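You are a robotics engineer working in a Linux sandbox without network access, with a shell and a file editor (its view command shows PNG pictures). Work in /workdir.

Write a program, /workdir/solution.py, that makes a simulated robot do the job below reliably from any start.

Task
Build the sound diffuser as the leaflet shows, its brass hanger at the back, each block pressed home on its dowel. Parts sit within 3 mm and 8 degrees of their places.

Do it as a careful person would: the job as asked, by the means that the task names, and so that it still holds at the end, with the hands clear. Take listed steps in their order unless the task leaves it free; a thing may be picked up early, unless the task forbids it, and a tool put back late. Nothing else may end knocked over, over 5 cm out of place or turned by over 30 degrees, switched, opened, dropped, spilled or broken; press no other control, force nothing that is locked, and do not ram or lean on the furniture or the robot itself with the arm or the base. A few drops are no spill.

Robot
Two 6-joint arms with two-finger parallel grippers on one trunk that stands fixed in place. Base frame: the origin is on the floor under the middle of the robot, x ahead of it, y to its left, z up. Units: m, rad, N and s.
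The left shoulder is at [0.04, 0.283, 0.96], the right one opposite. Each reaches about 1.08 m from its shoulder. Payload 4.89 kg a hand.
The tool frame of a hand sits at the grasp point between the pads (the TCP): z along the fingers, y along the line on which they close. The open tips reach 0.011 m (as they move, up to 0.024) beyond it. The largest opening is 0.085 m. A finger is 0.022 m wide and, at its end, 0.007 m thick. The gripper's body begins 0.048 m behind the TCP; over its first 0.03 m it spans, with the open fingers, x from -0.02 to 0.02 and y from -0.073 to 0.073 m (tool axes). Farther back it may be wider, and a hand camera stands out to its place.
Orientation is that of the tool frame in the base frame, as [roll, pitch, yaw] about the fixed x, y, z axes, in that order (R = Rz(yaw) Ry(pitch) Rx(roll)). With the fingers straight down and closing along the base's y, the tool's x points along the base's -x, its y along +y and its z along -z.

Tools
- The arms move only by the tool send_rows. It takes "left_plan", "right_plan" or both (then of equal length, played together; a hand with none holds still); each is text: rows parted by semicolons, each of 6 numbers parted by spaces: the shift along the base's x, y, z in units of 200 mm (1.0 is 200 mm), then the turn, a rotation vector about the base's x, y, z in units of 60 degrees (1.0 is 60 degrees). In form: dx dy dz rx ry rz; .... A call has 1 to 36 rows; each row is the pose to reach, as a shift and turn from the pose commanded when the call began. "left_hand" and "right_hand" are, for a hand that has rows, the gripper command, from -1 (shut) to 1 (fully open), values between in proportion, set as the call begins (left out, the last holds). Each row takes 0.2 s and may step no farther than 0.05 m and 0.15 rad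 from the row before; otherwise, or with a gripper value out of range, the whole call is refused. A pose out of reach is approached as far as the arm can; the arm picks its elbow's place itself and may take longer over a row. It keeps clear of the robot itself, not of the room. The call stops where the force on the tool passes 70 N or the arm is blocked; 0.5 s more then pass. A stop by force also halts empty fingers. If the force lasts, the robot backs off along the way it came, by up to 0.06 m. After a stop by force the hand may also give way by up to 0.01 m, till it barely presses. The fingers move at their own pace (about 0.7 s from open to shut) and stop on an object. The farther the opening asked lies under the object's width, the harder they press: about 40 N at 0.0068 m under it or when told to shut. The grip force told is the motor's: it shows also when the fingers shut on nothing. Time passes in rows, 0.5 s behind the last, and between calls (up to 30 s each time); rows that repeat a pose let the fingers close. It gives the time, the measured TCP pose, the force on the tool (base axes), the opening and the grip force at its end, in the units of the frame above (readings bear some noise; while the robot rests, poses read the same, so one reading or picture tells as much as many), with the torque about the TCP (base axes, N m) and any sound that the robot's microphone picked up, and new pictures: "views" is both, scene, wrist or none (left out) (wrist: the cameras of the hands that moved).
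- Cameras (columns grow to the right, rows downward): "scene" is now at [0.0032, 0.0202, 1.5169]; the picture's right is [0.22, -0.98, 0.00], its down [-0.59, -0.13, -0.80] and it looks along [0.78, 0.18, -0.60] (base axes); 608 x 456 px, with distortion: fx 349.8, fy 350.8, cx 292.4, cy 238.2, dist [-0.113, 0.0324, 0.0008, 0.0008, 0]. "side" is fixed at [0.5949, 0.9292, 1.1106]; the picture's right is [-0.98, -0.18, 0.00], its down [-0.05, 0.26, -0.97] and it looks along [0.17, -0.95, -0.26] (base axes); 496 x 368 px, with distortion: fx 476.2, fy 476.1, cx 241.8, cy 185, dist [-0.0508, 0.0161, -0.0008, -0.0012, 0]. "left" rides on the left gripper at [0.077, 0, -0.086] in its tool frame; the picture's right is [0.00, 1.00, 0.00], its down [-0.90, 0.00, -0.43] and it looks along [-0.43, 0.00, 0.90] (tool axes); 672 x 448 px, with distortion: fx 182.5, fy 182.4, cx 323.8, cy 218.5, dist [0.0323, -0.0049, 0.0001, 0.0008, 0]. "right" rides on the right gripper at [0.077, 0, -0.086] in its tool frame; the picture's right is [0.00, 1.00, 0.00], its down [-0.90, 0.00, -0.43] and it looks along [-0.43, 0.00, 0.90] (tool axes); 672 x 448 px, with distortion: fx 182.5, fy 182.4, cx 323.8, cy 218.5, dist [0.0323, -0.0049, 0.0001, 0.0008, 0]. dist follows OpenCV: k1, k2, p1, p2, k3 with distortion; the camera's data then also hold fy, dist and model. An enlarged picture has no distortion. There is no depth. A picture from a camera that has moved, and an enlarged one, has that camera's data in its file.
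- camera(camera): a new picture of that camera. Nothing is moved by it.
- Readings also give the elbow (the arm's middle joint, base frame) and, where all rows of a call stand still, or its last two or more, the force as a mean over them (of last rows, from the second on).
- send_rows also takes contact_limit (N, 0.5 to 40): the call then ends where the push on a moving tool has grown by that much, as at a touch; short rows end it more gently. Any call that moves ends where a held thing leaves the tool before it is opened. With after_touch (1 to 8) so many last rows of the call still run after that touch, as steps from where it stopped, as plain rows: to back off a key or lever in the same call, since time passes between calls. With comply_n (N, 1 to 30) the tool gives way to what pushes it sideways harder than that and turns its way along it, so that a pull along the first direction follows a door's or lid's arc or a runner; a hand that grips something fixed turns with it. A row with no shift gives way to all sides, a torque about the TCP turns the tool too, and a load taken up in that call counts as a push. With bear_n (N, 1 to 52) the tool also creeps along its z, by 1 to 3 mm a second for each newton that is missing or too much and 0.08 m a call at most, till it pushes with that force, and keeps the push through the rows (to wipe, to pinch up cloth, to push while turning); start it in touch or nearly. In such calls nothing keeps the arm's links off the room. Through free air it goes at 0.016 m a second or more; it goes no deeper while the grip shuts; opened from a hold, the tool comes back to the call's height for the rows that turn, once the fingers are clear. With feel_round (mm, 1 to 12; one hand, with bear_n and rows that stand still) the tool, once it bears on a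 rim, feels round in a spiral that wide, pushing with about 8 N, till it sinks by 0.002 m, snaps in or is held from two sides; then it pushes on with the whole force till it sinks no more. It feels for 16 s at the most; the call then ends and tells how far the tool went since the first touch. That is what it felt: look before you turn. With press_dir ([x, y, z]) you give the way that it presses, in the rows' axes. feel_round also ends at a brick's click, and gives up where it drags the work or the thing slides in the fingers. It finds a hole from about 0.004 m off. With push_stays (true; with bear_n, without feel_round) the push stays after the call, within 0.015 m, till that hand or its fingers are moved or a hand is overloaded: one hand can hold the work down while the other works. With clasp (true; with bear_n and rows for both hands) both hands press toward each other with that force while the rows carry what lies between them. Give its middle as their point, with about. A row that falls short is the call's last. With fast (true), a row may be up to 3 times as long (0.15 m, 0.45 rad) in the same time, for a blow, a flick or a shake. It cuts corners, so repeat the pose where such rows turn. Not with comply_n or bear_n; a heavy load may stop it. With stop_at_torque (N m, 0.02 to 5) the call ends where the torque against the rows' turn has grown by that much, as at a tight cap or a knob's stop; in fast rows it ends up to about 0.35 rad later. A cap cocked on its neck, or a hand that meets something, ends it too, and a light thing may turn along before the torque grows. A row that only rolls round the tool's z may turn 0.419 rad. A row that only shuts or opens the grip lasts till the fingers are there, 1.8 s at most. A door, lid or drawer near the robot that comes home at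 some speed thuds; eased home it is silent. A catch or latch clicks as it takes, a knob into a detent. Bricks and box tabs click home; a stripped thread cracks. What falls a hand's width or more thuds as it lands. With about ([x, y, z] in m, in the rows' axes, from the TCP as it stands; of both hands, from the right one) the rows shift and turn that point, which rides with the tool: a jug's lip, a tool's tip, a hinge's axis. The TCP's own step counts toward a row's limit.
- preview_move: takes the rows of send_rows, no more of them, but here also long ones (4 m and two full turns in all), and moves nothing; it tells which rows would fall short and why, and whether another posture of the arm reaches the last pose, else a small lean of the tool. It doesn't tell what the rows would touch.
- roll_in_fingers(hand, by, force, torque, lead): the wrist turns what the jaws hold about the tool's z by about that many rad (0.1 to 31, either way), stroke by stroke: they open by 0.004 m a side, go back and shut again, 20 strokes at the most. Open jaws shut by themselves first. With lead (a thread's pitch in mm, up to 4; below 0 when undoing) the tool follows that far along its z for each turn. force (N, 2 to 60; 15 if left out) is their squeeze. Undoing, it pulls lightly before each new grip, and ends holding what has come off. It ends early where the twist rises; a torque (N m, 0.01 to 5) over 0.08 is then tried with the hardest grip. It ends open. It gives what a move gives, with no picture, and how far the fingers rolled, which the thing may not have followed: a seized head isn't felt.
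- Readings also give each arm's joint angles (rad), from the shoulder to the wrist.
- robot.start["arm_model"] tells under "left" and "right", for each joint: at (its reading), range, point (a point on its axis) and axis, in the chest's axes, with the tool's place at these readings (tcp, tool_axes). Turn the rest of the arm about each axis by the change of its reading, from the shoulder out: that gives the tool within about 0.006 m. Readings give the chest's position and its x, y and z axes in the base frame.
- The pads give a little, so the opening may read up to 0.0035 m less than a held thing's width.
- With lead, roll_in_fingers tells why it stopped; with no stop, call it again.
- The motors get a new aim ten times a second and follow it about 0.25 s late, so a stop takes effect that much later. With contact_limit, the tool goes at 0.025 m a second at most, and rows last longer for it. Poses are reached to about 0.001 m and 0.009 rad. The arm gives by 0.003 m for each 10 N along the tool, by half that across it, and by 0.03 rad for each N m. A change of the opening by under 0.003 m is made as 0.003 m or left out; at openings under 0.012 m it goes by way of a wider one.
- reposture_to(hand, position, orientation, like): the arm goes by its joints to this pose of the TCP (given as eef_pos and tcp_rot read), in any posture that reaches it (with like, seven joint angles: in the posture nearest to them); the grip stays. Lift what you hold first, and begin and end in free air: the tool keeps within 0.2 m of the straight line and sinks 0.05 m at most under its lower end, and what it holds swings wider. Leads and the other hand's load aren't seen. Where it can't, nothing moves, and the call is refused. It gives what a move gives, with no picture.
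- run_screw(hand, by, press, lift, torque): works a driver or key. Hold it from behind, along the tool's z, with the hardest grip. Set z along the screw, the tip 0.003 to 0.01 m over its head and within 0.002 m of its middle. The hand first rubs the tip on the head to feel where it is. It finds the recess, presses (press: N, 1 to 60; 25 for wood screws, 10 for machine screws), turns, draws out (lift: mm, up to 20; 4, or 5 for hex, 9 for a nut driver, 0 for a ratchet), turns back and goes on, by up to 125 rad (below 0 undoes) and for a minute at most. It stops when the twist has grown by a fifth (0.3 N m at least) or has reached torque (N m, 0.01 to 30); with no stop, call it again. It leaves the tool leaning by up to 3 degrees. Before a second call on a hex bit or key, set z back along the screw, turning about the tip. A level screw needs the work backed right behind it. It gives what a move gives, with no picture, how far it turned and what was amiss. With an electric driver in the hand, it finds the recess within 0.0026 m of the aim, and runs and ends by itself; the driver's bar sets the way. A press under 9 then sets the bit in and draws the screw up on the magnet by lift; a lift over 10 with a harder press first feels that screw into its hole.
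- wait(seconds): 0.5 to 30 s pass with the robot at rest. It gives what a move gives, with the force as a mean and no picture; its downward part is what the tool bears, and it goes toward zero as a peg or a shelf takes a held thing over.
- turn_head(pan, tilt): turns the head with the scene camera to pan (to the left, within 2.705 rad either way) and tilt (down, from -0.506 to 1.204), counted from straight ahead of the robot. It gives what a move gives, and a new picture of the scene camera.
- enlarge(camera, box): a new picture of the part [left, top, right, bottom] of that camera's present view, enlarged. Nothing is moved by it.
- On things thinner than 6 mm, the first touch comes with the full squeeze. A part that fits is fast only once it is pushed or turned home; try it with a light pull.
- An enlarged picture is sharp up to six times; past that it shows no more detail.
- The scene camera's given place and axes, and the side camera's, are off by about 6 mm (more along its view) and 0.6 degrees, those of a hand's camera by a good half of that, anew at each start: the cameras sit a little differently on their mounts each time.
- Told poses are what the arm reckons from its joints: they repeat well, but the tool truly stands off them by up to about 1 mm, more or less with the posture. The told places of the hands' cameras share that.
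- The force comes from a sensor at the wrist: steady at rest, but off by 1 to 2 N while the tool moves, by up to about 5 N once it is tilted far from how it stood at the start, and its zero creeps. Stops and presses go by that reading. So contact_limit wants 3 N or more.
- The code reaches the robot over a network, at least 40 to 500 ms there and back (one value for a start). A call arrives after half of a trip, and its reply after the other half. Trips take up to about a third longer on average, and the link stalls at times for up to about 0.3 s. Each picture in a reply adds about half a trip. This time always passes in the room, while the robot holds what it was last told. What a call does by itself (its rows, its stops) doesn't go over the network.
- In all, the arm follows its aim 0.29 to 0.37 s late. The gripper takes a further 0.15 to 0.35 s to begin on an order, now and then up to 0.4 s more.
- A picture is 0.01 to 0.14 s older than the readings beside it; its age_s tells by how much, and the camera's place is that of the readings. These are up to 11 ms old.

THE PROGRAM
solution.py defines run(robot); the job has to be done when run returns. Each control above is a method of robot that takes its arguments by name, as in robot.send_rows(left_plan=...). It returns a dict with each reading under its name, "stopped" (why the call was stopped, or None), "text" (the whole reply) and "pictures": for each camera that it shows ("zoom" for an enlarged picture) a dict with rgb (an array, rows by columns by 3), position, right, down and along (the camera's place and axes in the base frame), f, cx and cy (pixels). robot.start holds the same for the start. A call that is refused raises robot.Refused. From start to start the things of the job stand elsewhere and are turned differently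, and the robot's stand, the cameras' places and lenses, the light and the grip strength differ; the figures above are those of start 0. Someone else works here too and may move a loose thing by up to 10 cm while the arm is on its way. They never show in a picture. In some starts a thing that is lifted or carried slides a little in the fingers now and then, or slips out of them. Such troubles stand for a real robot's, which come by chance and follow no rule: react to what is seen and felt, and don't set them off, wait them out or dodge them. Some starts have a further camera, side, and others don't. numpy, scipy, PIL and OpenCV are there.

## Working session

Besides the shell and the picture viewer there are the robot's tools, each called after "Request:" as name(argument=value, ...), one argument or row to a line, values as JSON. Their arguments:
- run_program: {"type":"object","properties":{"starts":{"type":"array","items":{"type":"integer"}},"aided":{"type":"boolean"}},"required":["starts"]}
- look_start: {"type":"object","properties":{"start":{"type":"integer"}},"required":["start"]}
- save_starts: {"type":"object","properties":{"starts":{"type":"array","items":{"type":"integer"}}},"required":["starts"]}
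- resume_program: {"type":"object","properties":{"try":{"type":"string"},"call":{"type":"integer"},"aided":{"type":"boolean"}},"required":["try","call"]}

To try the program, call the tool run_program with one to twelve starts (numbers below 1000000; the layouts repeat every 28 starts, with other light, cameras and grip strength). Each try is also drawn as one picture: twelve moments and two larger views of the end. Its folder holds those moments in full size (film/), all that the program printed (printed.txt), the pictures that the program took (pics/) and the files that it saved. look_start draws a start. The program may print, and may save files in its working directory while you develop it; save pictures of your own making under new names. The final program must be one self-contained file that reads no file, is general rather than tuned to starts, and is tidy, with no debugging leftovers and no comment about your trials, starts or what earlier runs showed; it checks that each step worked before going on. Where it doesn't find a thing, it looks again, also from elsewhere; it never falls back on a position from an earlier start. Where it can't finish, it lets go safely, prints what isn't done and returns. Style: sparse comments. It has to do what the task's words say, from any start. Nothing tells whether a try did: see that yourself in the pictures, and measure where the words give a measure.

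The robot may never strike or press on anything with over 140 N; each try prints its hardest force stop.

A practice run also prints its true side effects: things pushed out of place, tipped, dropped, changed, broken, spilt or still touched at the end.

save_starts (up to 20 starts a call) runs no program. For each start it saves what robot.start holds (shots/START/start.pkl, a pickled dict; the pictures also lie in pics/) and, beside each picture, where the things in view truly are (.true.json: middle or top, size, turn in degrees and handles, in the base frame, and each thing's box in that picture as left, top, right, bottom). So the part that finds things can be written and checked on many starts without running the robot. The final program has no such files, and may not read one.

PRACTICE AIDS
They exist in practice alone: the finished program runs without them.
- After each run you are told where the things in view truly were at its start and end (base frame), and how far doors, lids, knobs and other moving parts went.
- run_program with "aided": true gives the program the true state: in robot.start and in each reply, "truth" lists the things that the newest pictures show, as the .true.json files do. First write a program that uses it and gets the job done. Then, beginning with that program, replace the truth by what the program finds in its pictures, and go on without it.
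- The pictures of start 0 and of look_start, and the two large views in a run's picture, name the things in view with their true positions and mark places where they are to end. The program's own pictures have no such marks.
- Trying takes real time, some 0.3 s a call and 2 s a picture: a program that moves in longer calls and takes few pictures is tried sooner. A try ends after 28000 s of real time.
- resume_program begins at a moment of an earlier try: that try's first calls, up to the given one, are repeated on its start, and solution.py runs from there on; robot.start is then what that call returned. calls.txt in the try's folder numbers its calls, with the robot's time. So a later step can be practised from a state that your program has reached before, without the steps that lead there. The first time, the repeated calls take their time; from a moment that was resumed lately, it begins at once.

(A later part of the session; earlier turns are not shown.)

```bash
cd /workdir && cat parts/d_board.py parts/e_blocks.py parts/f_bench.py
```

```text
PITCH, DOWEL_RADIUS, DOWEL_HEIGHT = 0.04, 0.004, 0.014
DOWELS = np.array([[(1.5 - row) * PITCH, (2 - column) * PITCH, 0] for row in range(4) for column in range(5)])
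BOARD_HALF = np.array([0.086, 0.112, 0.009])
MOUNT_SPREAD = [0.0025, 0.0025, 0.005, 0.005, 0.005, 0.005]


def board_segments(eye):
    """Outlines of the dowels and of the board's top, in the board's frame, as seen from the eye."""
    near = unit((eye - DOWELS) * [1, 1, 0])

    def rim(degrees, height, radius=DOWEL_RADIUS):
        angle = np.radians(degrees)
        return DOWELS + radius * (np.cos(angle) * near + np.sin(angle) * np.cross(Z, near)) + height * Z

    pieces = [(rim(side, 0.001), rim(side, 0.011)) for side in (90, -90)]
    pieces += [(rim(a, 0), rim(a + 35, 0)) for a in (-35, 0)]
    pieces += [(rim(a, DOWEL_HEIGHT, 0.003), rim(a + 35, DOWEL_HEIGHT, 0.003)) for a in (145, 180)]
    segments, normals = box_segments(BOARD_HALF, 0.007)
    top = segments[np.any(normals[..., 2] > 0, axis=1)] - BOARD_HALF[2] * Z
    return np.concatenate([*(np.stack(piece, 1) for piece in pieces), top])


def spot_board(view, around, span=0.36):
    """The board pose whose grid of dowels best matches the picture's small busy spots, and its score."""
    busy = np.hypot(*np.gradient(cv2.GaussianBlur(np.log(view.image.mean(-1) + 20), (0, 0), 0.7)))
    kernel = np.zeros((61, 81), np.float32)
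    kernel[::10, ::10] = -1 / 43
    kernel[::20, ::20] = 1 / 20
    steps = np.arange(-span - 0.1, span + 0.1, 0.002)
    grid = np.stack(np.broadcast_arrays(steps[:, None], steps, DOWEL_HEIGHT / 2), -1)
    best = (-1.0, None)
    for lift, turn in itertools.product(np.arange(-0.09, 0.1, 0.03), np.arange(-0.3, 0.31, 0.06)):
        T = pose(rot(turn * Z), around + lift * Z)
        uv = view.project(apply(T, grid))
        level = np.log(cv2.GaussianBlur(view.sample(uv, busy), (0, 0), 1.7) + 0.004)
        level = 0.6 * np.tanh((level - cv2.blur(level, (20, 20))) / 0.6) * view.inside(uv)
        score = cv2.filter2D(level, -1, kernel)[50:-50, 50:-50]
        at = np.unravel_index(score.argmax(), score.shape)
        if score[at] > best[0]:
            best = (score[at], T @ pose(p=[*steps[np.add(at, 50)], 0]))
    return best[1], best[0]


def best_shifts(view, segments, span, depth=0.0, count=1):
    """The distinct shifts across (and along) the line of sight that lay the most segments on edges."""
    ray = segments.mean((0, 1)) - view.eye
    right = unit(np.cross(view.T[:3, 1], ray))
    steps = np.arange(-round(span / 0.0012), round(span / 0.0012) + 1) * 0.0012
    depths = np.arange(-round(depth / 0.02), round(depth / 0.02) + 1) * 0.02
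    shifts = np.array(list(itertools.product(steps, steps, depths))) @ [right, unit(np.cross(ray, right)), ray]
    score = view.edginess(segments.mean(1) + shifts[:, None], unit(segments[:, 1] - segments[:, 0])).mean(1)
    best = []
    while len(best) < count and score.max() > -1:
        best.append(shifts[score.argmax()])
        score[np.linalg.norm(np.cross(shifts - best[-1], unit(ray)), axis=1) < 0.002] = -1
    return best


def fit_board(view, guess, prior, span, depth=0.0, boxes=()):
    """The board's pose as this view sees it, with its covariance and the number of edges that agree."""
    def visible(T):
        local = board_segments(apply(inv(T), view.eye))
        local = local[view.sees(apply(T, local.mean(1)), boxes)]
        return view, local, apply(T, local)

    def fit(T):
        x, covariance, share = fit_edges(lambda x: [visible(nudged(T, x))],
                                         lambda x, v, p: v.project(apply(nudged(T, x), p)),
                                         np.zeros(6), prior, (0.003, 0.002, 0.0015, 0.001, 0.001))
        return nudged(T, x), covariance, share * len(visible(T)[1])

    if len(visible(guess)[1]) < 20:
        return guess, np.diag(np.square(prior)), 0
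    return max((fit(shifted(guess, shift)) for shift in best_shifts(view, visible(guess)[2], span, depth, 6)),
               key=lambda result: result[2])


def calibrate(sightings, guess, felt=None):
    """The level board pose and the cameras' mounts that best explain the sightings and the felt height."""
    cameras = list(dict.fromkeys(view.hand for view, _, _ in sightings))
    spread = np.r_[1, 1, 1, 1, np.outer([1 if hand else 2 for hand in cameras], MOUNT_SPREAD).ravel()]

    def unpack(x):
        mounts = {hand: nudged(np.eye(4), x[4 + 6 * i:10 + 6 * i]) for i, hand in enumerate(cameras)}
        return nudged(level(guess), [*x[:3], 0, 0, x[3]]), mounts

    def misses(x):
        board, mounts = unpack(x)
        out = [x / spread, [] if felt is None else [(board[2, 3] - felt) / 0.0004]]
        for view, seen, covariance in sightings:
            T = view.T @ inv(view.told @ mounts[view.hand]) @ board
            miss = np.r_[T[:3, 3] - seen[:3, 3], rotvec(T[:3, :3] @ seen[:3, :3].T)]
            total = 4 * covariance + np.diag(np.repeat([0.0006, 0.0015], 3) ** 2)
            out.append(np.linalg.solve(np.linalg.cholesky(total), miss))
        return np.concatenate(out)

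    return unpack(least_squares(misses, np.zeros(len(spread)), x_scale=0.003, loss="soft_l1", f_scale=2).x)


NAMES = ("red", "natural", "teal", "brown")
WIDTH = 0.038
HALVES = np.array([[WIDTH, WIDTH, length] for length in (0.03, 0.05, 0.07, 0.09)]) / 2
OUTLINES = [box_segments(half) for half in HALVES]
EDGES, EDGE_FACES = box_segments(np.ones(3), 0.6)
FACE_NORMALS = np.repeat(np.vstack([np.eye(3), -np.eye(3)]), 4, axis=0)
FACE_POINTS = np.array([n + 0.6 * c * (n == 0) for n in FACE_NORMALS[::4] for c in CORNERS if c @ n > 0])
FLIP = pose(rot(np.pi * X))


class Block:
    """A block's z axis runs from its hole to its blind end."""

    def __init__(self, kind, T):
        self.kind, self.T, self.half = kind, T, HALVES[kind]
        self.certainty, self.inspected = 0.0, False
        self.slot = None

    @property
    def box(self):
        return self.T, self.half

    @property
    def place(self):
        return self.T[:3, 3]

    def corners(self, margin=0.0):
        return apply(self.T, CORNERS * (self.half + margin))

    def seek_hole(self, views, boxes):
        """Weighs what the views show of the two end faces, and turns the frame to suit."""
        for view in views:
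            self.certainty += hole_vote(view, self.T, self.half, boxes) - hole_vote(view, self.T @ FLIP, self.half, boxes)
        if self.certainty < 0:
            self.T, self.certainty = self.T @ FLIP, -self.certainty


def hole_vote(view, T, half, boxes):
    """Above zero where the view shows a hole in the face at -z, below zero where it shows none."""
    grid = np.stack(np.meshgrid(*[np.linspace(-0.011, 0.011, 23)] * 2, [-half[2]]), -1)[:, :, 0]
    radius, points = np.linalg.norm(grid[..., :2], axis=-1), apply(T, grid)
    square = -T[:3, 2] @ unit(view.eye - points[11, 11])
    sharp = square * view.f / np.linalg.norm(view.eye - points[11, 11])
    if square < 0.22 or sharp < 300 or not view.sees(points[radius < 0.011][::5], boxes).all():
        return 0.0
    patch = cv2.GaussianBlur(view.sample(view.project(points)).mean(-1), (0, 0), 1)
    ring = (radius > 0.007) & (radius < 0.011)
    rest = patch - grid @ np.linalg.lstsq(grid[ring], patch[ring], rcond=None)[0]
    middle, around = (np.sqrt(np.mean(rest[part] ** 2)) / (patch[ring].mean() + 3) for part in (radius < 0.005, ring))
    if middle > 0.105:
        return float(np.clip(middle / around - 2.8, 0, 2))
    return -float(np.clip((0.085 - middle) / 0.025, 0, 2) * np.clip(square / 0.4, 0, 1) ** 2)


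def outline(view, kind, T, boxes):
    """The pieces of a block's edges that the view sees, in the block's frame and in the room."""
    segments, normals = OUTLINES[kind]
    local = segments[facing(segments, normals, apply(inv(T), view.eye)).max(1) > 0.12]
    local = local[view.sees(apply(T, local.mean(1)), boxes)]
    return view, local, apply(T, local)


def evidence(views, T, kinds, boxes=()):
    """For many block poses: the share of edges seen, the share of the right colour, and how much shows."""
    R, half = T[:, :3, :3], HALVES[kinds][:, None]
    sums = np.zeros((4, len(T)))
    for view in views:
        at = np.nonzero(view.inside(view.project(T[:, :3, 3]), -80))[0]
        eye = (view.eye - T[at, None, :3, 3]) @ R[at]
        for row, points, normals in ((0, EDGES.mean(1), EDGE_FACES), (2, FACE_POINTS, FACE_NORMALS[:, None])):
            points = points * half[at]
            i, j = np.nonzero(dot(normals, unit(eye - points)[:, :, None]).max(-1) > 0.15)
            world = dot(R[at[i]], points[i, j, None]) + T[at[i], :3, 3]
            seen = view.sees(world, boxes)
            i, j, world = at[i[seen]], j[seen], world[seen]
            if row == 0:
                value = view.edginess(world, dot(R[i], unit(EDGES[j, 1] - EDGES[j, 0])[:, None]))
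            else:
                value = view.sample(view.project(world), view.tint)[np.arange(len(i)), kinds[i]]
            sums[row:row + 2] += np.bincount(i, value, len(T)), np.bincount(i, minlength=len(T))
    return sums[0] / (sums[1] + 4), sums[2] / (sums[3] + 1), sums[1]


def merit(views, T, kinds, boxes):
    edges, colour, count = evidence(views, T, kinds, boxes)
    return edges * colour * count / (count + 15)


def space_lines(views, floor, boxes):
    """Straight edges that two views agree on and the others don't speak against, with their colours."""
    lines, tints = [np.zeros((0, 2, 3))], [np.zeros((0, 4), bool)]
    for a, b in itertools.combinations(views, 2):
        base = b.eye - a.eye
        if np.linalg.norm(base) < 0.04:
            continue
        rays_a, rays_b = (v.strokes[0] @ v.T[:3, :3].T for v in (a, b))
        planes_a, planes_b = (unit(np.cross(rays[:, 0], rays[:, 1])) for rays in (rays_a, rays_b))
        i, j = np.nonzero((a.strokes[1] @ b.strokes[1].T) & (np.abs(planes_a @ planes_b.T) < 0.985))
        depth = (planes_b[j] @ base)[:, None] / (dot(rays_a[i], planes_b[j, None]) + 1e-12)
        ends = a.eye + depth[..., None] * rays_a[i]
        keep = np.all((depth > 0.03) & (ends[..., 2] > floor - 0.004) & (ends[..., 2] < floor + 0.16), axis=1)
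        i, j, ends = i[keep], j[keep], ends[keep]
        depth = -(planes_a[i] @ base)[:, None] / (dot(rays_b[j], planes_a[i, None]) + 1e-12)
        along, length = unit(ends[:, 1] - ends[:, 0]), np.linalg.norm(ends[:, 1] - ends[:, 0], axis=1)
        other = np.sort(dot(b.eye + depth[..., None] * rays_b[j] - ends[:, :1], along[:, None]), axis=1)
        low, high = np.maximum(other[:, 0], 0), np.minimum(other[:, 1], length)
        whole = np.maximum(other[:, 1], length) - np.minimum(other[:, 0], 0)
        keep = (high - low > 0.014) & (high - low > 0.55 * whole) & (whole < 0.1) & (depth.min(1) > 0.03)
        lines.append((ends[:, :1] + np.stack([low, high], 1)[..., None] * along[:, None])[keep])
        tints.append((a.strokes[1][i] & b.strokes[1][j])[keep])
    lines, tints = np.concatenate(lines), np.concatenate(tints)
    points = np.einsum("sk,nkd->nsd", [[0.8, 0.2], [0.5, 0.5], [0.2, 0.8]], lines)
    along, support = unit(lines[:, 1] - lines[:, 0]), np.zeros(len(lines))
    for view in views:
        support += ((view.edginess(points, along[:, None]) - 0.3) * view.sees(points, boxes)).mean(1)
    support *= np.sqrt(np.linalg.norm(lines[:, 1] - lines[:, 0], axis=1))
    order = np.argsort(-support)[:np.sum(support > 0)]
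    key = np.round(np.hstack([lines.mean(1) / 0.004, np.abs(along) * 4, tints]))[order]
    order = order[np.sort(np.unique(key, axis=0, return_index=True)[1])][:2500]
    return lines[order], tints[order]


def guess_blocks(lines, tints, floor):
    """Every block pose that has two of the lines as edges at one corner."""
    along, middle = unit(lines[:, 1] - lines[:, 0]), lines.mean(1)
    i, j = np.nonzero(np.triu((np.abs(along @ along.T) < 0.12) & (tints @ tints.T)))
    offset, third = middle[j] - middle[i], unit(np.cross(along[i], along[j]))
    to_a, to_b = -dot(offset, along[i]), dot(offset, along[j])
    halves = np.linalg.norm(lines[:, 1] - lines[:, 0], axis=1) / 2
    spans = np.stack([np.abs(to_a) + halves[i], np.abs(to_b) + halves[j], 0 * to_a], 1)
    keep = ((np.abs(dot(offset, third)) < 0.003) & (np.abs(to_a) > halves[i] - 0.003) & (np.abs(to_b) > halves[j] - 0.003)
            & (spans.max(1) < 0.095))
    a, b = along[i] * np.sign(to_a)[:, None], along[j] * np.sign(to_b)[:, None]
    corner = (middle[i] + middle[j] - np.abs(to_a)[:, None] * a - np.abs(to_b)[:, None] * b) / 2
    plus, minus = unit(a + b), unit(a - b)
    poses, kinds = [], []
    for kind, long, side in itertools.product(range(4), range(3), (1, -1)):
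        size = 2 * np.roll(HALVES[kind], long + 1)
        at = keep & tints[i, kind] & tints[j, kind] & np.all(spans < size + 0.004, axis=1)
        axes = np.stack([unit(plus[at] + minus[at]), unit(plus[at] - minus[at]), side * third[at]], 1)
        centre = corner[at] + size / 2 @ axes
        z, x = axes[:, long], axes[:, long - 1]
        lowest = centre[:, 2] - np.abs(axes[..., 2]) @ size / 2
        poses.append(pose(np.stack([x, np.cross(z, x), z], -1), centre)[(lowest > floor - 0.005) & (lowest < floor + 0.125)])
        kinds.append(np.full(len(poses[-1]), kind))
    poses, kinds = np.concatenate(poses), np.concatenate(kinds)
    key = np.round(np.column_stack([kinds, poses[:, :3, 3] / 0.003, np.abs(poses[:, :3, 2]) * 8]))
    first = np.unique(key, axis=0, return_index=True)[1]
    return poses[first], kinds[first]


def fit_block(views, kind, T, boxes, prior=(0.003, 0.003, 0.003, 0.06, 0.06, 0.06), reaches=(0.003, 0.002, 0.0012)):
    views = [view for view in views if view.inside(view.project(T[:3, 3]), -80)]
    x = fit_edges(lambda x: [outline(view, kind, nudged(T, x), boxes) for view in views],
                  lambda x, view, points: view.project(apply(nudged(T, x), points)), np.zeros(6), prior, reaches)[0]
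    return nudged(T, x)


def fit_held(views, kind, tool, grasp, board, placed, boxes):
    """A held block's pose, measured against the board and its blocks in the same pictures, and the trued views."""
    def held(x):
        return tool @ nudged(inv(grasp), x[:6])

    def trued(x, view):
        return nudged(view.T, x[6 + 6 * views.index(view):][:6])

    def place(x, view, points):
        world = np.where(points[..., 3:] > 0, apply(held(x), points[..., :3]), points[..., :3])
        return apply(view.T @ inv(trued(x, view)), world)

    def sights(x):
        for view, fixed in zip(views, marks):
            own = outline(view, kind, held(x), boxes)[1]
            points = np.concatenate([np.insert(own, 3, 1, axis=-1), np.insert(fixed, 3, 0, axis=-1)])
            yield view, points, place(x, view, points)

    screens, marks = boxes + [(tool @ inv(grasp), HALVES[kind] + 0.002)], []
    for view in views:
        dowels = apply(board, board_segments(apply(inv(board), view.eye)))
        marks.append(np.concatenate([dowels[view.sees(dowels.mean(1), screens)],
                                     *(outline(view, block.kind, block.T, screens)[2] for block in placed)]))
    prior = np.r_[0.004, 0.0012, 0.004, 0.008, 0.08, 0.008, np.tile(np.repeat([0.0008, 0.002], 3), len(views))]
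    x = fit_edges(sights, lambda x, view, points: view.project(place(x, view, points)),
                  np.zeros(len(prior)), prior, (0.004, 0.003, 0.002, 0.0012, 0.001))[0]
    copies = [copy.copy(view) for view in views]
    for view, other in zip(views, copies):
        other.T = trued(x, view)
    return held(x), copies


def find_blocks(views, floor, solids, known, wanted):
    """Up to the wanted number of each kind of block, apart from the solids and the known blocks."""
    found, wanted = [], list(wanted)
    boxes = solids + [block.box for block in known]
    poses, kinds = guess_blocks(*space_lines(views, floor, boxes), floor)
    for bar in (0.6, 0.5, 0.42):
        keep = (clearance((poses, HALVES[kinds]), boxes) > -0.005) & (np.take(wanted, kinds) > 0)
        poses, kinds = poses[keep], kinds[keep]
        merits = merit(views, poses, kinds, boxes)
        for i in np.argsort(-merits)[:np.sum(merits > 0.6 * bar)]:
            kind = kinds[i]
            if wanted[kind] and -0.005 < clearance((poses[i:i + 1], HALVES[kind]), boxes)[0] < 0.014:
                T = fit_block(views, kind, poses[i], boxes)
                if merit(views, T[None], kinds[i:i + 1], boxes)[0] > bar:
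                    found.append(Block(kind, T))
                    boxes = boxes + [found[-1].box]
                    wanted[kind] -= 1
    for block in found:
        block.seek_hole(views, [box for box in boxes if box[0] is not block.T])
    return found


TRAY, TABLE = -0.018, -0.027


def chroma(colours):
    """Redness, yellowness and lightness on a logarithmic scale."""
    r, g, b = np.moveaxis(np.log(colours + 8), -1, 0)
    return np.stack([r - g, g - b, g], -1)


def read_plan(view):
    """The kind of block on each dowel, from the leaflet's view from above; None where it isn't legible."""
    tone = chroma(cv2.GaussianBlur(view.image, (0, 0), 0.8))
    for dark in (4.9, 4.6, 4.3):
        ink = np.uint8((np.abs(tone[..., :2]).max(-1) > 0.22) | (tone[..., 2] < dark))
        count, labels, stats, _ = cv2.connectedComponentsWithStats(cv2.morphologyEx(ink, cv2.MORPH_OPEN, np.ones((4, 4))))
        for label in np.nonzero(stats[1:, cv2.CC_STAT_AREA] > 1500)[0] + 1:
            rim = max(cv2.findContours(np.uint8(labels == label), cv2.RETR_EXTERNAL, cv2.CHAIN_APPROX_NONE)[0], key=len)
            hull = cv2.approxPolyDP(cv2.convexHull(rim), 2, True)[:, 0].astype(np.float32)
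            if not 4 <= len(hull) <= 14:
                continue
            quad = max((np.array(q) for q in itertools.combinations(hull, 4)), key=cv2.contourArea)
            for turn in range(4):
                plan = read_grid(view, tone, ink, np.roll(quad, turn, axis=0))
                if plan is not None:
                    return plan
    return None


def read_grid(view, tone, ink, quad):
    """Reads the drawing with these corners (clockwise from the back left) if it shows hanger and blocks."""
    H = cv2.getPerspectiveTransform(np.float32(BOARD_HALF[:2] * [[1, 1], [1, -1], [-1, -1], [-1, 1]]), quad)

    def at(points, image):
        return view.sample(cv2.perspectiveTransform(np.float32(points).reshape(-1, 1, 2), H).reshape(np.shape(points)), image)

    if list(at([[0.096, 0.013], [0.096, -0.013], [-0.096, 0.013], [-0.096, -0.013]], ink) > 0) != [1, 1, 0, 0]:
        return None
    cells = at(DOWELS[:, None, :2] + 0.008 * CORNERS[::2, :2], tone)
    red, yellow, light = cells.mean(1).T
    likeness = np.stack([red - yellow / 2, light + yellow, -red, -light], 1)
    likeness = (likeness - likeness.mean(0)) / (likeness.std(0) + 1e-6)
    plan = linear_sum_assignment(np.repeat(likeness, 5, axis=1), maximize=True)[1] // 5
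    means = np.array([cells[plan == kind].mean((0, 1)) for kind in range(4)])
    distances = np.linalg.norm(cells[:, :, None] - means, axis=-1)
    apart = np.sort(np.linalg.norm(means[:, None] - means, axis=-1))[:, 1].min()
    return plan if apart > 0.3 and np.all(distances.argmin(-1) == plan[:, None]) else None


def hanger_at_back(views, board):
    """Whether the back edge of the board shows more brass than the front edge."""
    lead = 0.0
    for view in views:
        points = apply(board, [[[x, y, 0.002] for y in (-0.013, -0.009, 0.009, 0.013)] for x in (0.095, -0.095)])
        if view.sees(points).all():
            lead += np.subtract(*chroma(view.sample(view.project(points)))[..., 1].mean(1))
    return lead > 0


def table_tones(views, board, points, boxes):
    """The median tone of points given in the board's frame, over the views that see them."""
    points = apply(board, points)
    tones = np.ma.array([chroma(view.sample(view.project(points))) for view in views])
    tones[~np.array([view.sees(points, boxes) for view in views])] = np.ma.masked
    return np.ma.median(tones, axis=0).filled(np.nan)


def jig_boxes(board):
    cleats = [box([0.046 * sx, 0.072 * sy, TRAY], [0.098 * sx, 0.124 * sy, -0.007], board) for sx, sy in CORNERS[::2, :2]]
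    return [box(-BOARD_HALF * [1, 1, 2], BOARD_HALF * [1, 1, 0], board), *cleats,
            box([-2, -2, TABLE - 0.3], [2, 2, TABLE], board)]


def measure_bench(views, board, boxes):
    """The grey tray's extent in the board's frame, and boxes round the leaflet and round other clutter."""
    xs, ys = np.arange(-0.3, 0.3, 0.003), np.arange(-0.6, 0.6, 0.003)
    grid = np.stack(np.broadcast_arrays(xs[:, None], ys, TRAY), -1)
    tone = table_tones(views, board, grid, boxes)
    grey, wood = np.abs(tone[..., :2]).max(-1) < 0.25, tone[..., 1] > 0.28
    extent = []
    for axis, steps, across in ((0, xs, np.abs(ys) < 0.25), (1, ys, np.abs(xs + 0.04) < 0.1)):
        lead = np.compress(across, grey * 1.0 - wood, axis=1 - axis).sum(1 - axis)
        ends = steps[(lead < 0) & (np.abs(steps) > BOARD_HALF[axis] + 0.015)]
        extent.append([ends[ends < 0].max(initial=steps[0]) - 0.002, ends[ends > 0].min(initial=steps[-1]) + 0.002])
    low, high = np.array(extent).T

    grid[..., 2] = TABLE
    tone = table_tones(views, board, grid, boxes)
    beside = np.any((grid[..., :2] < low - 0.015) | (grid[..., :2] > high + 0.015), axis=-1)
    strange = np.linalg.norm(tone[..., :2] - np.nanmedian(tone[beside & wood], axis=0)[:2], axis=-1) > 0.28
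    strange = cv2.morphologyEx(np.uint8(strange & beside), cv2.MORPH_OPEN, np.ones((5, 5))) > 0
    behind = strange[:, np.abs(ys) < 0.15].mean(1) * (xs > 0) > 0.3
    back = xs[behind].min(initial=high[0] + 0.1) - 0.005
    clutter = []
    for side, edge in ((-1, low[1]), (1, high[1])):
        spots = grid[strange & (side * ys > side * edge) & (xs[:, None] > low[0]) & (xs[:, None] < back)]
        if len(spots):
            clutter.append(box([spots[:, 0].min(), side * (side * spots[:, 1]).min(), TABLE], [1, side, TABLE + 0.07], board))
    return low, high, box([back, -1, TABLE], [1, 1, TABLE + 0.32], board), clutter
```

```bash
cd /workdir && cat parts/g_plan.py
```

```text
APPROACH, REGRASP = 0.05, 15.0
MARGINS = np.r_[[0.0025] * 8, [0.004] * 4, [0.01] * 3]
QUARTERS = pose(rot(np.outer(range(4), Z) * np.pi / 2))
ATTITUDES = np.array([tool_down([0, 0, 0], lean, heading * np.pi / 4, roll * np.pi / 2)
                      for lean in (0.3, 0.6, 0.9, 1.15) for heading in range(-3, 4) for roll in range(4)
                      if lean < 0.7 or roll % 2 == 0])
Move = collections.namedtuple("Move", "cost hand block grasp target slot")


@functools.cache
def grasps(kind):
    """Tool poses in a block's frame by grasp and quarter turn, how poorly each grasp holds, and its family."""
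    half, tip = HALVES[kind], fingertip(WIDTH)
    pad = np.array([[x, 0, tip - z] for x in np.arange(-0.01, 0.011, 0.002) for z in np.arange(0.001, 0.038, 0.002)])
    palm = gripper_boxes(WIDTH)[8:] + [box([-0.02, -0.02, -0.1], [0.02, 0.02, tip - 0.042])]
    families, found = itertools.product(np.radians(np.arange(0, 91, 7.5)), (0, np.pi), (np.eye(4), FLIP)), []
    for family, (lean, roll, end) in enumerate(families):
        shallow = itertools.product((0.022, half[2] + 0.013), (0.004, -0.003)) if lean > 0.7 else ()
        for depth, reach in [*itertools.product((0.013, 0.016, 0.022, half[2] + 0.013), (0.011, 0.015)), *shallow]:
            T = tool_down([0, 0, 0], lean, 0, roll)
            corners = tip_corners(T, WIDTH)
            T = shifted(T, [reach - corners[:, 0].max(), 0, half[2] - depth - corners[:, 2].min()])
            patch = apply(T, pad)
            patch = patch[np.all(np.abs(patch) < half, axis=1)]
            if len(patch) >= 40 and clearance((inv(T)[None], half), palm)[0] > 0.002:
                poor = max(0, 80 - len(patch)) / 10 + np.abs(patch.mean(0)) @ [250, 0, 25]
                found.append((QUARTERS @ end @ T, poor, family))
    return tuple(np.array(part) for part in zip(*found))


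def turning_time(a, b):
    return 1.4 * np.abs(a - b).max(-1)


def possible(ratings):
    return any(np.isfinite(cost).any() for cost, _ in ratings)


def best_pair(first, second):
    """The cheapest grasp and quarter turns that suit two ratings: cost, grasp, turn here, turn there."""
    rows = np.nonzero(np.isfinite(first[0].min(1) + second[0].min(1)))[0]
    if not len(rows):
        return np.inf, 0, 0, 0
    total = first[0][rows, :, None] + second[0][rows, None] + turning_time(first[1][rows, :, None], second[1][rows, None])
    row, here, there = np.unravel_index(total.argmin(), total.shape)
    return total.min(), rows[row], here, there


def viewpoint(hand, target, toward, distance, obstacles, screens=()):
    """A free pose from which the hand's camera sees the target from about that direction, or None."""
    ways = np.array([rot(azimuth * Z) @ rot(-elevation * Y) @ X for azimuth in np.radians(range(0, 360, 15))
                     for elevation in np.radians((22, 32, 45, 60))])
    ways, scales = np.repeat(ways[ways @ toward > 0.6], 3, axis=0), np.tile([0.85, 1, 1.25], np.sum(ways @ toward > 0.6))
    eyes = target + ways * distance * scales[:, None]
    tools = pose(ATTITUDES[:, :3, :3], eyes[:, None] - (ATTITUDES @ CAMERA)[:, :3, 3])
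    u, v, w = np.einsum("ed,adk->kea", -ways, (ATTITUDES @ CAMERA)[:, :3, :3])
    clear = clearance(link_box(target + 0.025 * ways, eyes, 0.005), screens) > 0
    i, j = np.nonzero(clear[:, None] & (np.abs(u) < 0.7 * w) & (v < -0.18 * w) & (v > -0.7 * w))
    q, able, _ = hand.kin.solve(tools[i, j])
    cost = 30 * (1 - ways[i] @ toward) + 3 * np.abs(scales[i] - 1) + 0.5 * turning_time(q, hand.kin.solve(hand.aim)[0])
    tools = tools[i, j][able][np.argsort(cost[able])]
    for first in range(0, len(tools), 100):
        free = clearance(hand.shape(tools[first:first + 100]), obstacles).min(1) > 0.025
        if free.any():
            return tools[first + free.argmax()]
    return None


class Bench:
    """What stands where on the table, and the moves that are possible among it."""

    def __init__(self, hands, board, plan):
        self.hands, self.board, self.plan = hands, board, plan
        self.blocks, self.tray = [], None
        self.surroundings = self.fences() + [box([0.15, -1, TABLE], [1, 1, 0.3], board)]

    def fences(self):
        """The arms keep out of the unseen room beside the table."""
        return [box([-0.75, y * side, -1], [x, 2 * side, top], self.board)
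                for side in (1, -1) for x, y, top in ((-0.44, 0.49, 0.25), (1, 0.72, 0.6))]

    def measure(self, views):
        """Finds the tray and what stands round it."""
        boxes = jig_boxes(self.board)[:-1] + [(block.T, block.half + 0.003) for block in self.blocks]
        low, high, wall, clutter = measure_bench(views, self.board, boxes)
        self.tray = box([*low, TABLE], [*high, TRAY], self.board)
        self.surroundings = self.fences() + [wall, *clutter]

    def loose(self, kind=None):
        return [block for block in self.blocks if block.slot is None and kind in (None, block.kind)]

    def placed(self):
        return [block for block in self.blocks if block.slot is not None]

    def open_slots(self, kind=None):
        filled = {block.slot for block in self.blocks}
        return [slot for slot, wanted in enumerate(self.plan) if slot not in filled and kind in (None, wanted)]

    def seat(self, slot):
        return self.board @ pose(p=DOWELS[slot] + HALVES[self.plan[slot]][2] * Z)

    def to_come(self, slots):
        return [(self.seat(slot), HALVES[self.plan[slot]]) for slot in slots]

    def hover(self, slot):
        """How high a block's foot has to be to clear what stands round its dowel."""
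        near = [block for block in self.placed() if np.linalg.norm(DOWELS[block.slot] - DOWELS[slot]) < 1.5 * PITCH]
        return max([DOWEL_HEIGHT] + [2 * block.half[2] for block in near]) + 0.012

    def solids(self, *without):
        return jig_boxes(self.board) + [block.box for block in self.blocks if block not in without]

    def obstacles(self, *without):
        dowels = [box(at - DOWEL_RADIUS, at + [DOWEL_RADIUS, DOWEL_RADIUS, DOWEL_HEIGHT], self.board)
                  for at in DOWELS[self.open_slots()]]
        return self.solids(*without) + dowels + self.surroundings + ([self.tray] if self.tray else [])

    def rate(self, hand, tools, obstacles, lift=APPROACH, slack=0.0, opening=OPEN):
        """A cost in seconds (infinite where it can't be done) of coming down to each tool pose, and its joint angles."""
        other = self.hands[hand is self.hands[0]]
        obstacles = obstacles + other.boxes(other.park, 0.04)[8::2]

        def room(poses):
            parts = np.array_split(poses, 1 + len(poses) // 400)
            return np.concatenate([(clearance(hand.shape(part, opening), obstacles, 0.016) - MARGINS).min(1) for part in parts])

        cost, q = np.full(tools.shape[:-2], np.inf), np.zeros((*tools.shape[:-2], 6))
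        able = (tools[..., 2, 2] < -0.1) & (np.abs(tools[..., 2, 1]) < 0.75)
        q[able], able[able] = hand.kin.solve(tools[able])[:2]
        able[able] = hand.kin.solve(raised(tools[able], lift))[1]
        tools = tools[able]
        spare, tilted = room(tools), np.abs(tools[:, 2, 1]) > 0.1
        if tilted.any():
            spare[tilted] = np.min([spare[tilted], *(room(raised(tools[tilted], h)) for h in (0.02, 0.04))], axis=0)
        across = -hand.side * (tools[:, 1, 3] - 0.2 * tools[:, 1, 2] - self.board[1, 3] / 2)
        strain = np.maximum(0, [1.5 - spare / 0.003, 5.5 * (tools[:, 2, 2] + 0.62), 20 * (across - 0.05)])
        cost[able] = np.where(spare > -slack, strain.sum(0), np.inf)
        return cost, q

    def rate_block(self, block, obstacles, slack=0.0):
        """For each hand, the cost of going to the block and taking it with each grasp."""
        tools, poor, _ = grasps(block.kind)
        ratings = [self.rate(hand, block.T @ tools, obstacles, slack=slack) for hand in self.hands]
        return [(cost + poor[:, None] + turning_time(q, hand.kin.solve(hand.aim)[0]), q)
                for hand, (cost, q) in zip(self.hands, ratings)]

    def rate_slot(self, slot, obstacles, slack=0.0):
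        """For each hand, the cost of each grasp at the slot; fingers that close across the board are preferred."""
        tools = self.seat(slot) @ grasps(self.plan[slot])[0]
        ratings = [self.rate(hand, tools, obstacles, self.hover(slot), slack) for hand in self.hands]
        return [(cost + 4 * np.abs(tools[..., :3, 1] @ self.board[:3, 0]), q) for cost, q in ratings]

    def next_move(self, kind):
        """The move that fills the rearmost open slot of this kind, or that prepares for it."""
        walls = self.to_come([slot for slot in self.open_slots() if self.plan[slot] <= kind])
        for block in self.loose():
            if block.T[2, 2] < 0.9 and clearance((block.T[None], block.half), walls, 0.1)[0] < 0.06:
                if not possible(self.rate_block(block, self.obstacles(*self.loose()) + walls)):
                    move = self.shift_aside(block)
                    if move:
                        return move
        blocks = self.loose(kind)
        slots = self.open_slots(kind)[:len(blocks)]
        for slack in (0.0, 0.002, 0.005):
            sources = [self.rate_block(block, self.obstacles(block), slack) for block in blocks]
            others = self.obstacles(*(blocks if slack else ()))
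            seats = [self.rate_slot(slot, others + self.to_come(slots[:i]), slack) for i, slot in enumerate(slots)]
            pairs = [[[best_pair(*ratings) for ratings in zip(source, seat)] for source in sources] for seat in seats]
            stuck = np.array([not possible(source) for source in sources])
            costs = np.minimum(np.array(pairs)[..., 0].min(-1), 2 * REGRASP * (1 + stuck))
            costs[0] *= 1.1
            chosen = linear_sum_assignment(costs)[1][0]
            block, side = blocks[chosen], np.argmin([pair[0] for pair in pairs[0][chosen]])
            cost, row, here, there = pairs[0][chosen][side]
            if np.isfinite(cost):
                turns = grasps(kind)[0][row]
                target = self.seat(slots[0]) @ turns[there] @ inv(turns[here])
                return Move(cost, self.hands[side], block, turns[here], target, slots[0])
            move = self.unblock(block) if stuck[chosen] else self.restage(block, sources[chosen], seats[0], slack)
            if move:
                return move
        return None

    def unblock(self, block):
        """A move that takes away a neighbour which keeps the fingers from the block."""
        near = sorted(self.loose(), key=lambda other: np.linalg.norm(other.place - block.place))[1:5]
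        for group in [[other] for other in near] + [near]:
            if possible(self.rate_block(block, self.obstacles(block, *group))):
                for other in group:
                    move = self.shift_aside(other, [(block.T, block.half + 0.04)])
                    if move:
                        return move
        return None

    def shift_aside(self, block, avoid=()):
        seat = self.rate_slot(self.open_slots(block.kind)[0], self.obstacles(*self.loose()))
        return self.restage(block, self.rate_block(block, self.obstacles(block)), seat, avoid=avoid)

    def resting_places(self, block, avoid=()):
        """Roomy poses on the tray for the block, standing or lying."""
        T, half = self.tray
        grid = np.array(list(itertools.product(*(np.arange(-h, h, 0.012) for h in half[:2]), [half[2]])))
        others = [other for other in [*self.solids(block), *self.surroundings, *avoid] if other[0][2, 3] > T[2, 3]]
        places = []
        for R in [np.eye(3), rot(np.pi / 4 * Z), *(rot(np.outer(range(12), Z) * np.pi / 6) @ rot(np.pi / 2 * Y))]:
            extent = np.abs(R) @ block.half
            spots = grid[np.all(np.abs(grid[:, :2]) + 0.8 * extent[:2] + 0.005 < half[:2], axis=1)]
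            poses = T @ pose(R, spots + extent[2] * Z)
            spare = clearance((poses, block.half), others, 0.04)
            worth = (spare > 0.012) * (1 + spare - 0.3 * spots[:, 0])
            for _ in range(8):
                if worth.any():
                    places.append(poses[worth.argmax()])
                    worth[np.linalg.norm(spots - spots[worth.argmax()], axis=1) < 0.07] = 0
        return np.array(places).reshape(-1, 4, 4)

    def restage(self, block, source, seat, slack=0.0, avoid=()):
        """The move to a place on the tray from which the block is best taken on to its seat."""
        if not possible(source):
            return None
        tools, poor, family = grasps(block.kind)
        places = self.resting_places(block, avoid)
        obstacles = self.obstacles(block) + self.to_come([slot for slot in self.open_slots() if self.plan[slot] <= block.kind])

        def legs(hand, cost, q):
            order = np.argsort(cost.min(1))[:np.isfinite(cost.min(1)).sum()]
            rows = order[np.unique(family[order], return_index=True)[1]]
            ratings = self.rate(hand, places[:, None, None] @ tools[rows], obstacles, slack=slack)
            return rows, [best_pair((cost[rows], q[rows]), rating) for rating in zip(*ratings)]

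        onward = np.min([[pair[0] for pair in legs(hand, cost + poor[:, None], q)[1]]
                         for hand, (cost, q) in zip(self.hands, seat)], axis=0)
        handy = 100 * (places[:, 0, 3] - self.board[0, 3]) + 30 * np.abs(places[:, 1, 3]) + 10 * places[:, 0, 2]
        onward = np.minimum(onward, 4 * REGRASP + handy)
        moves = []
        for hand, (cost, q) in zip(self.hands, source):
            rows, pairs = legs(hand, cost, q)
            for place, later, (first, row, here, there) in zip(places, onward, pairs):
                if np.isfinite(first):
                    turns = tools[rows[row]]
                    moves.append(Move(first + later, hand, block, turns[here], place @ turns[there] @ inv(turns[here]), None))
        return min(moves, key=lambda move: move.cost, default=None)

    def refuge(self, hand):
        """Where the hand can put down what it holds."""
        places = np.concatenate([self.resting_places(hand.held), hand.held.T[None]])[:, None] @ QUARTERS
        cost, q = self.rate(hand, places @ hand.grasp, self.obstacles(hand.held))
        cost += turning_time(q, hand.kin.solve(hand.aim)[0]) + 3 * (1 - places[..., 2, 2])
        return places[np.unravel_index(cost.argmin(), cost.shape)] if np.isfinite(cost.min()) else hand.held.T

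    def poke(self, points):
        """The hand and tool pose that best set the shut fingertips down on one of the points."""
        tools = np.array([pose(self.board[:3, :3]) @ tool_down([0, 0, 0], lean, heading, roll)
                          for lean in np.arange(0.1, 1.1, 0.15) for heading in (-0.4, 0, 0.4) for roll in (0, np.pi)])
        lowest = [min(corners, key=lambda corner: corner[2]) for corners in tip_corners(tools, 0)]
        tools = pose(tools[:, :3, :3], np.array(points)[:, None] - lowest).reshape(-1, 4, 4)
        options = []
        for hand in self.hands:
            cost, q = self.rate(hand, shifted(tools, 0.006 * Z), self.obstacles(), opening=0)
            cost += turning_time(q, hand.kin.solve(hand.aim)[0]) + 8 * (1 + tools[:, 2, 2])
            options.append((cost.min(), hand, tools[cost.argmin()]))
        cost, hand, tool = min(options, key=lambda option: option[0])
        if not np.isfinite(cost):
            raise Trouble("no room for the fingertips")
        return hand, tool
```

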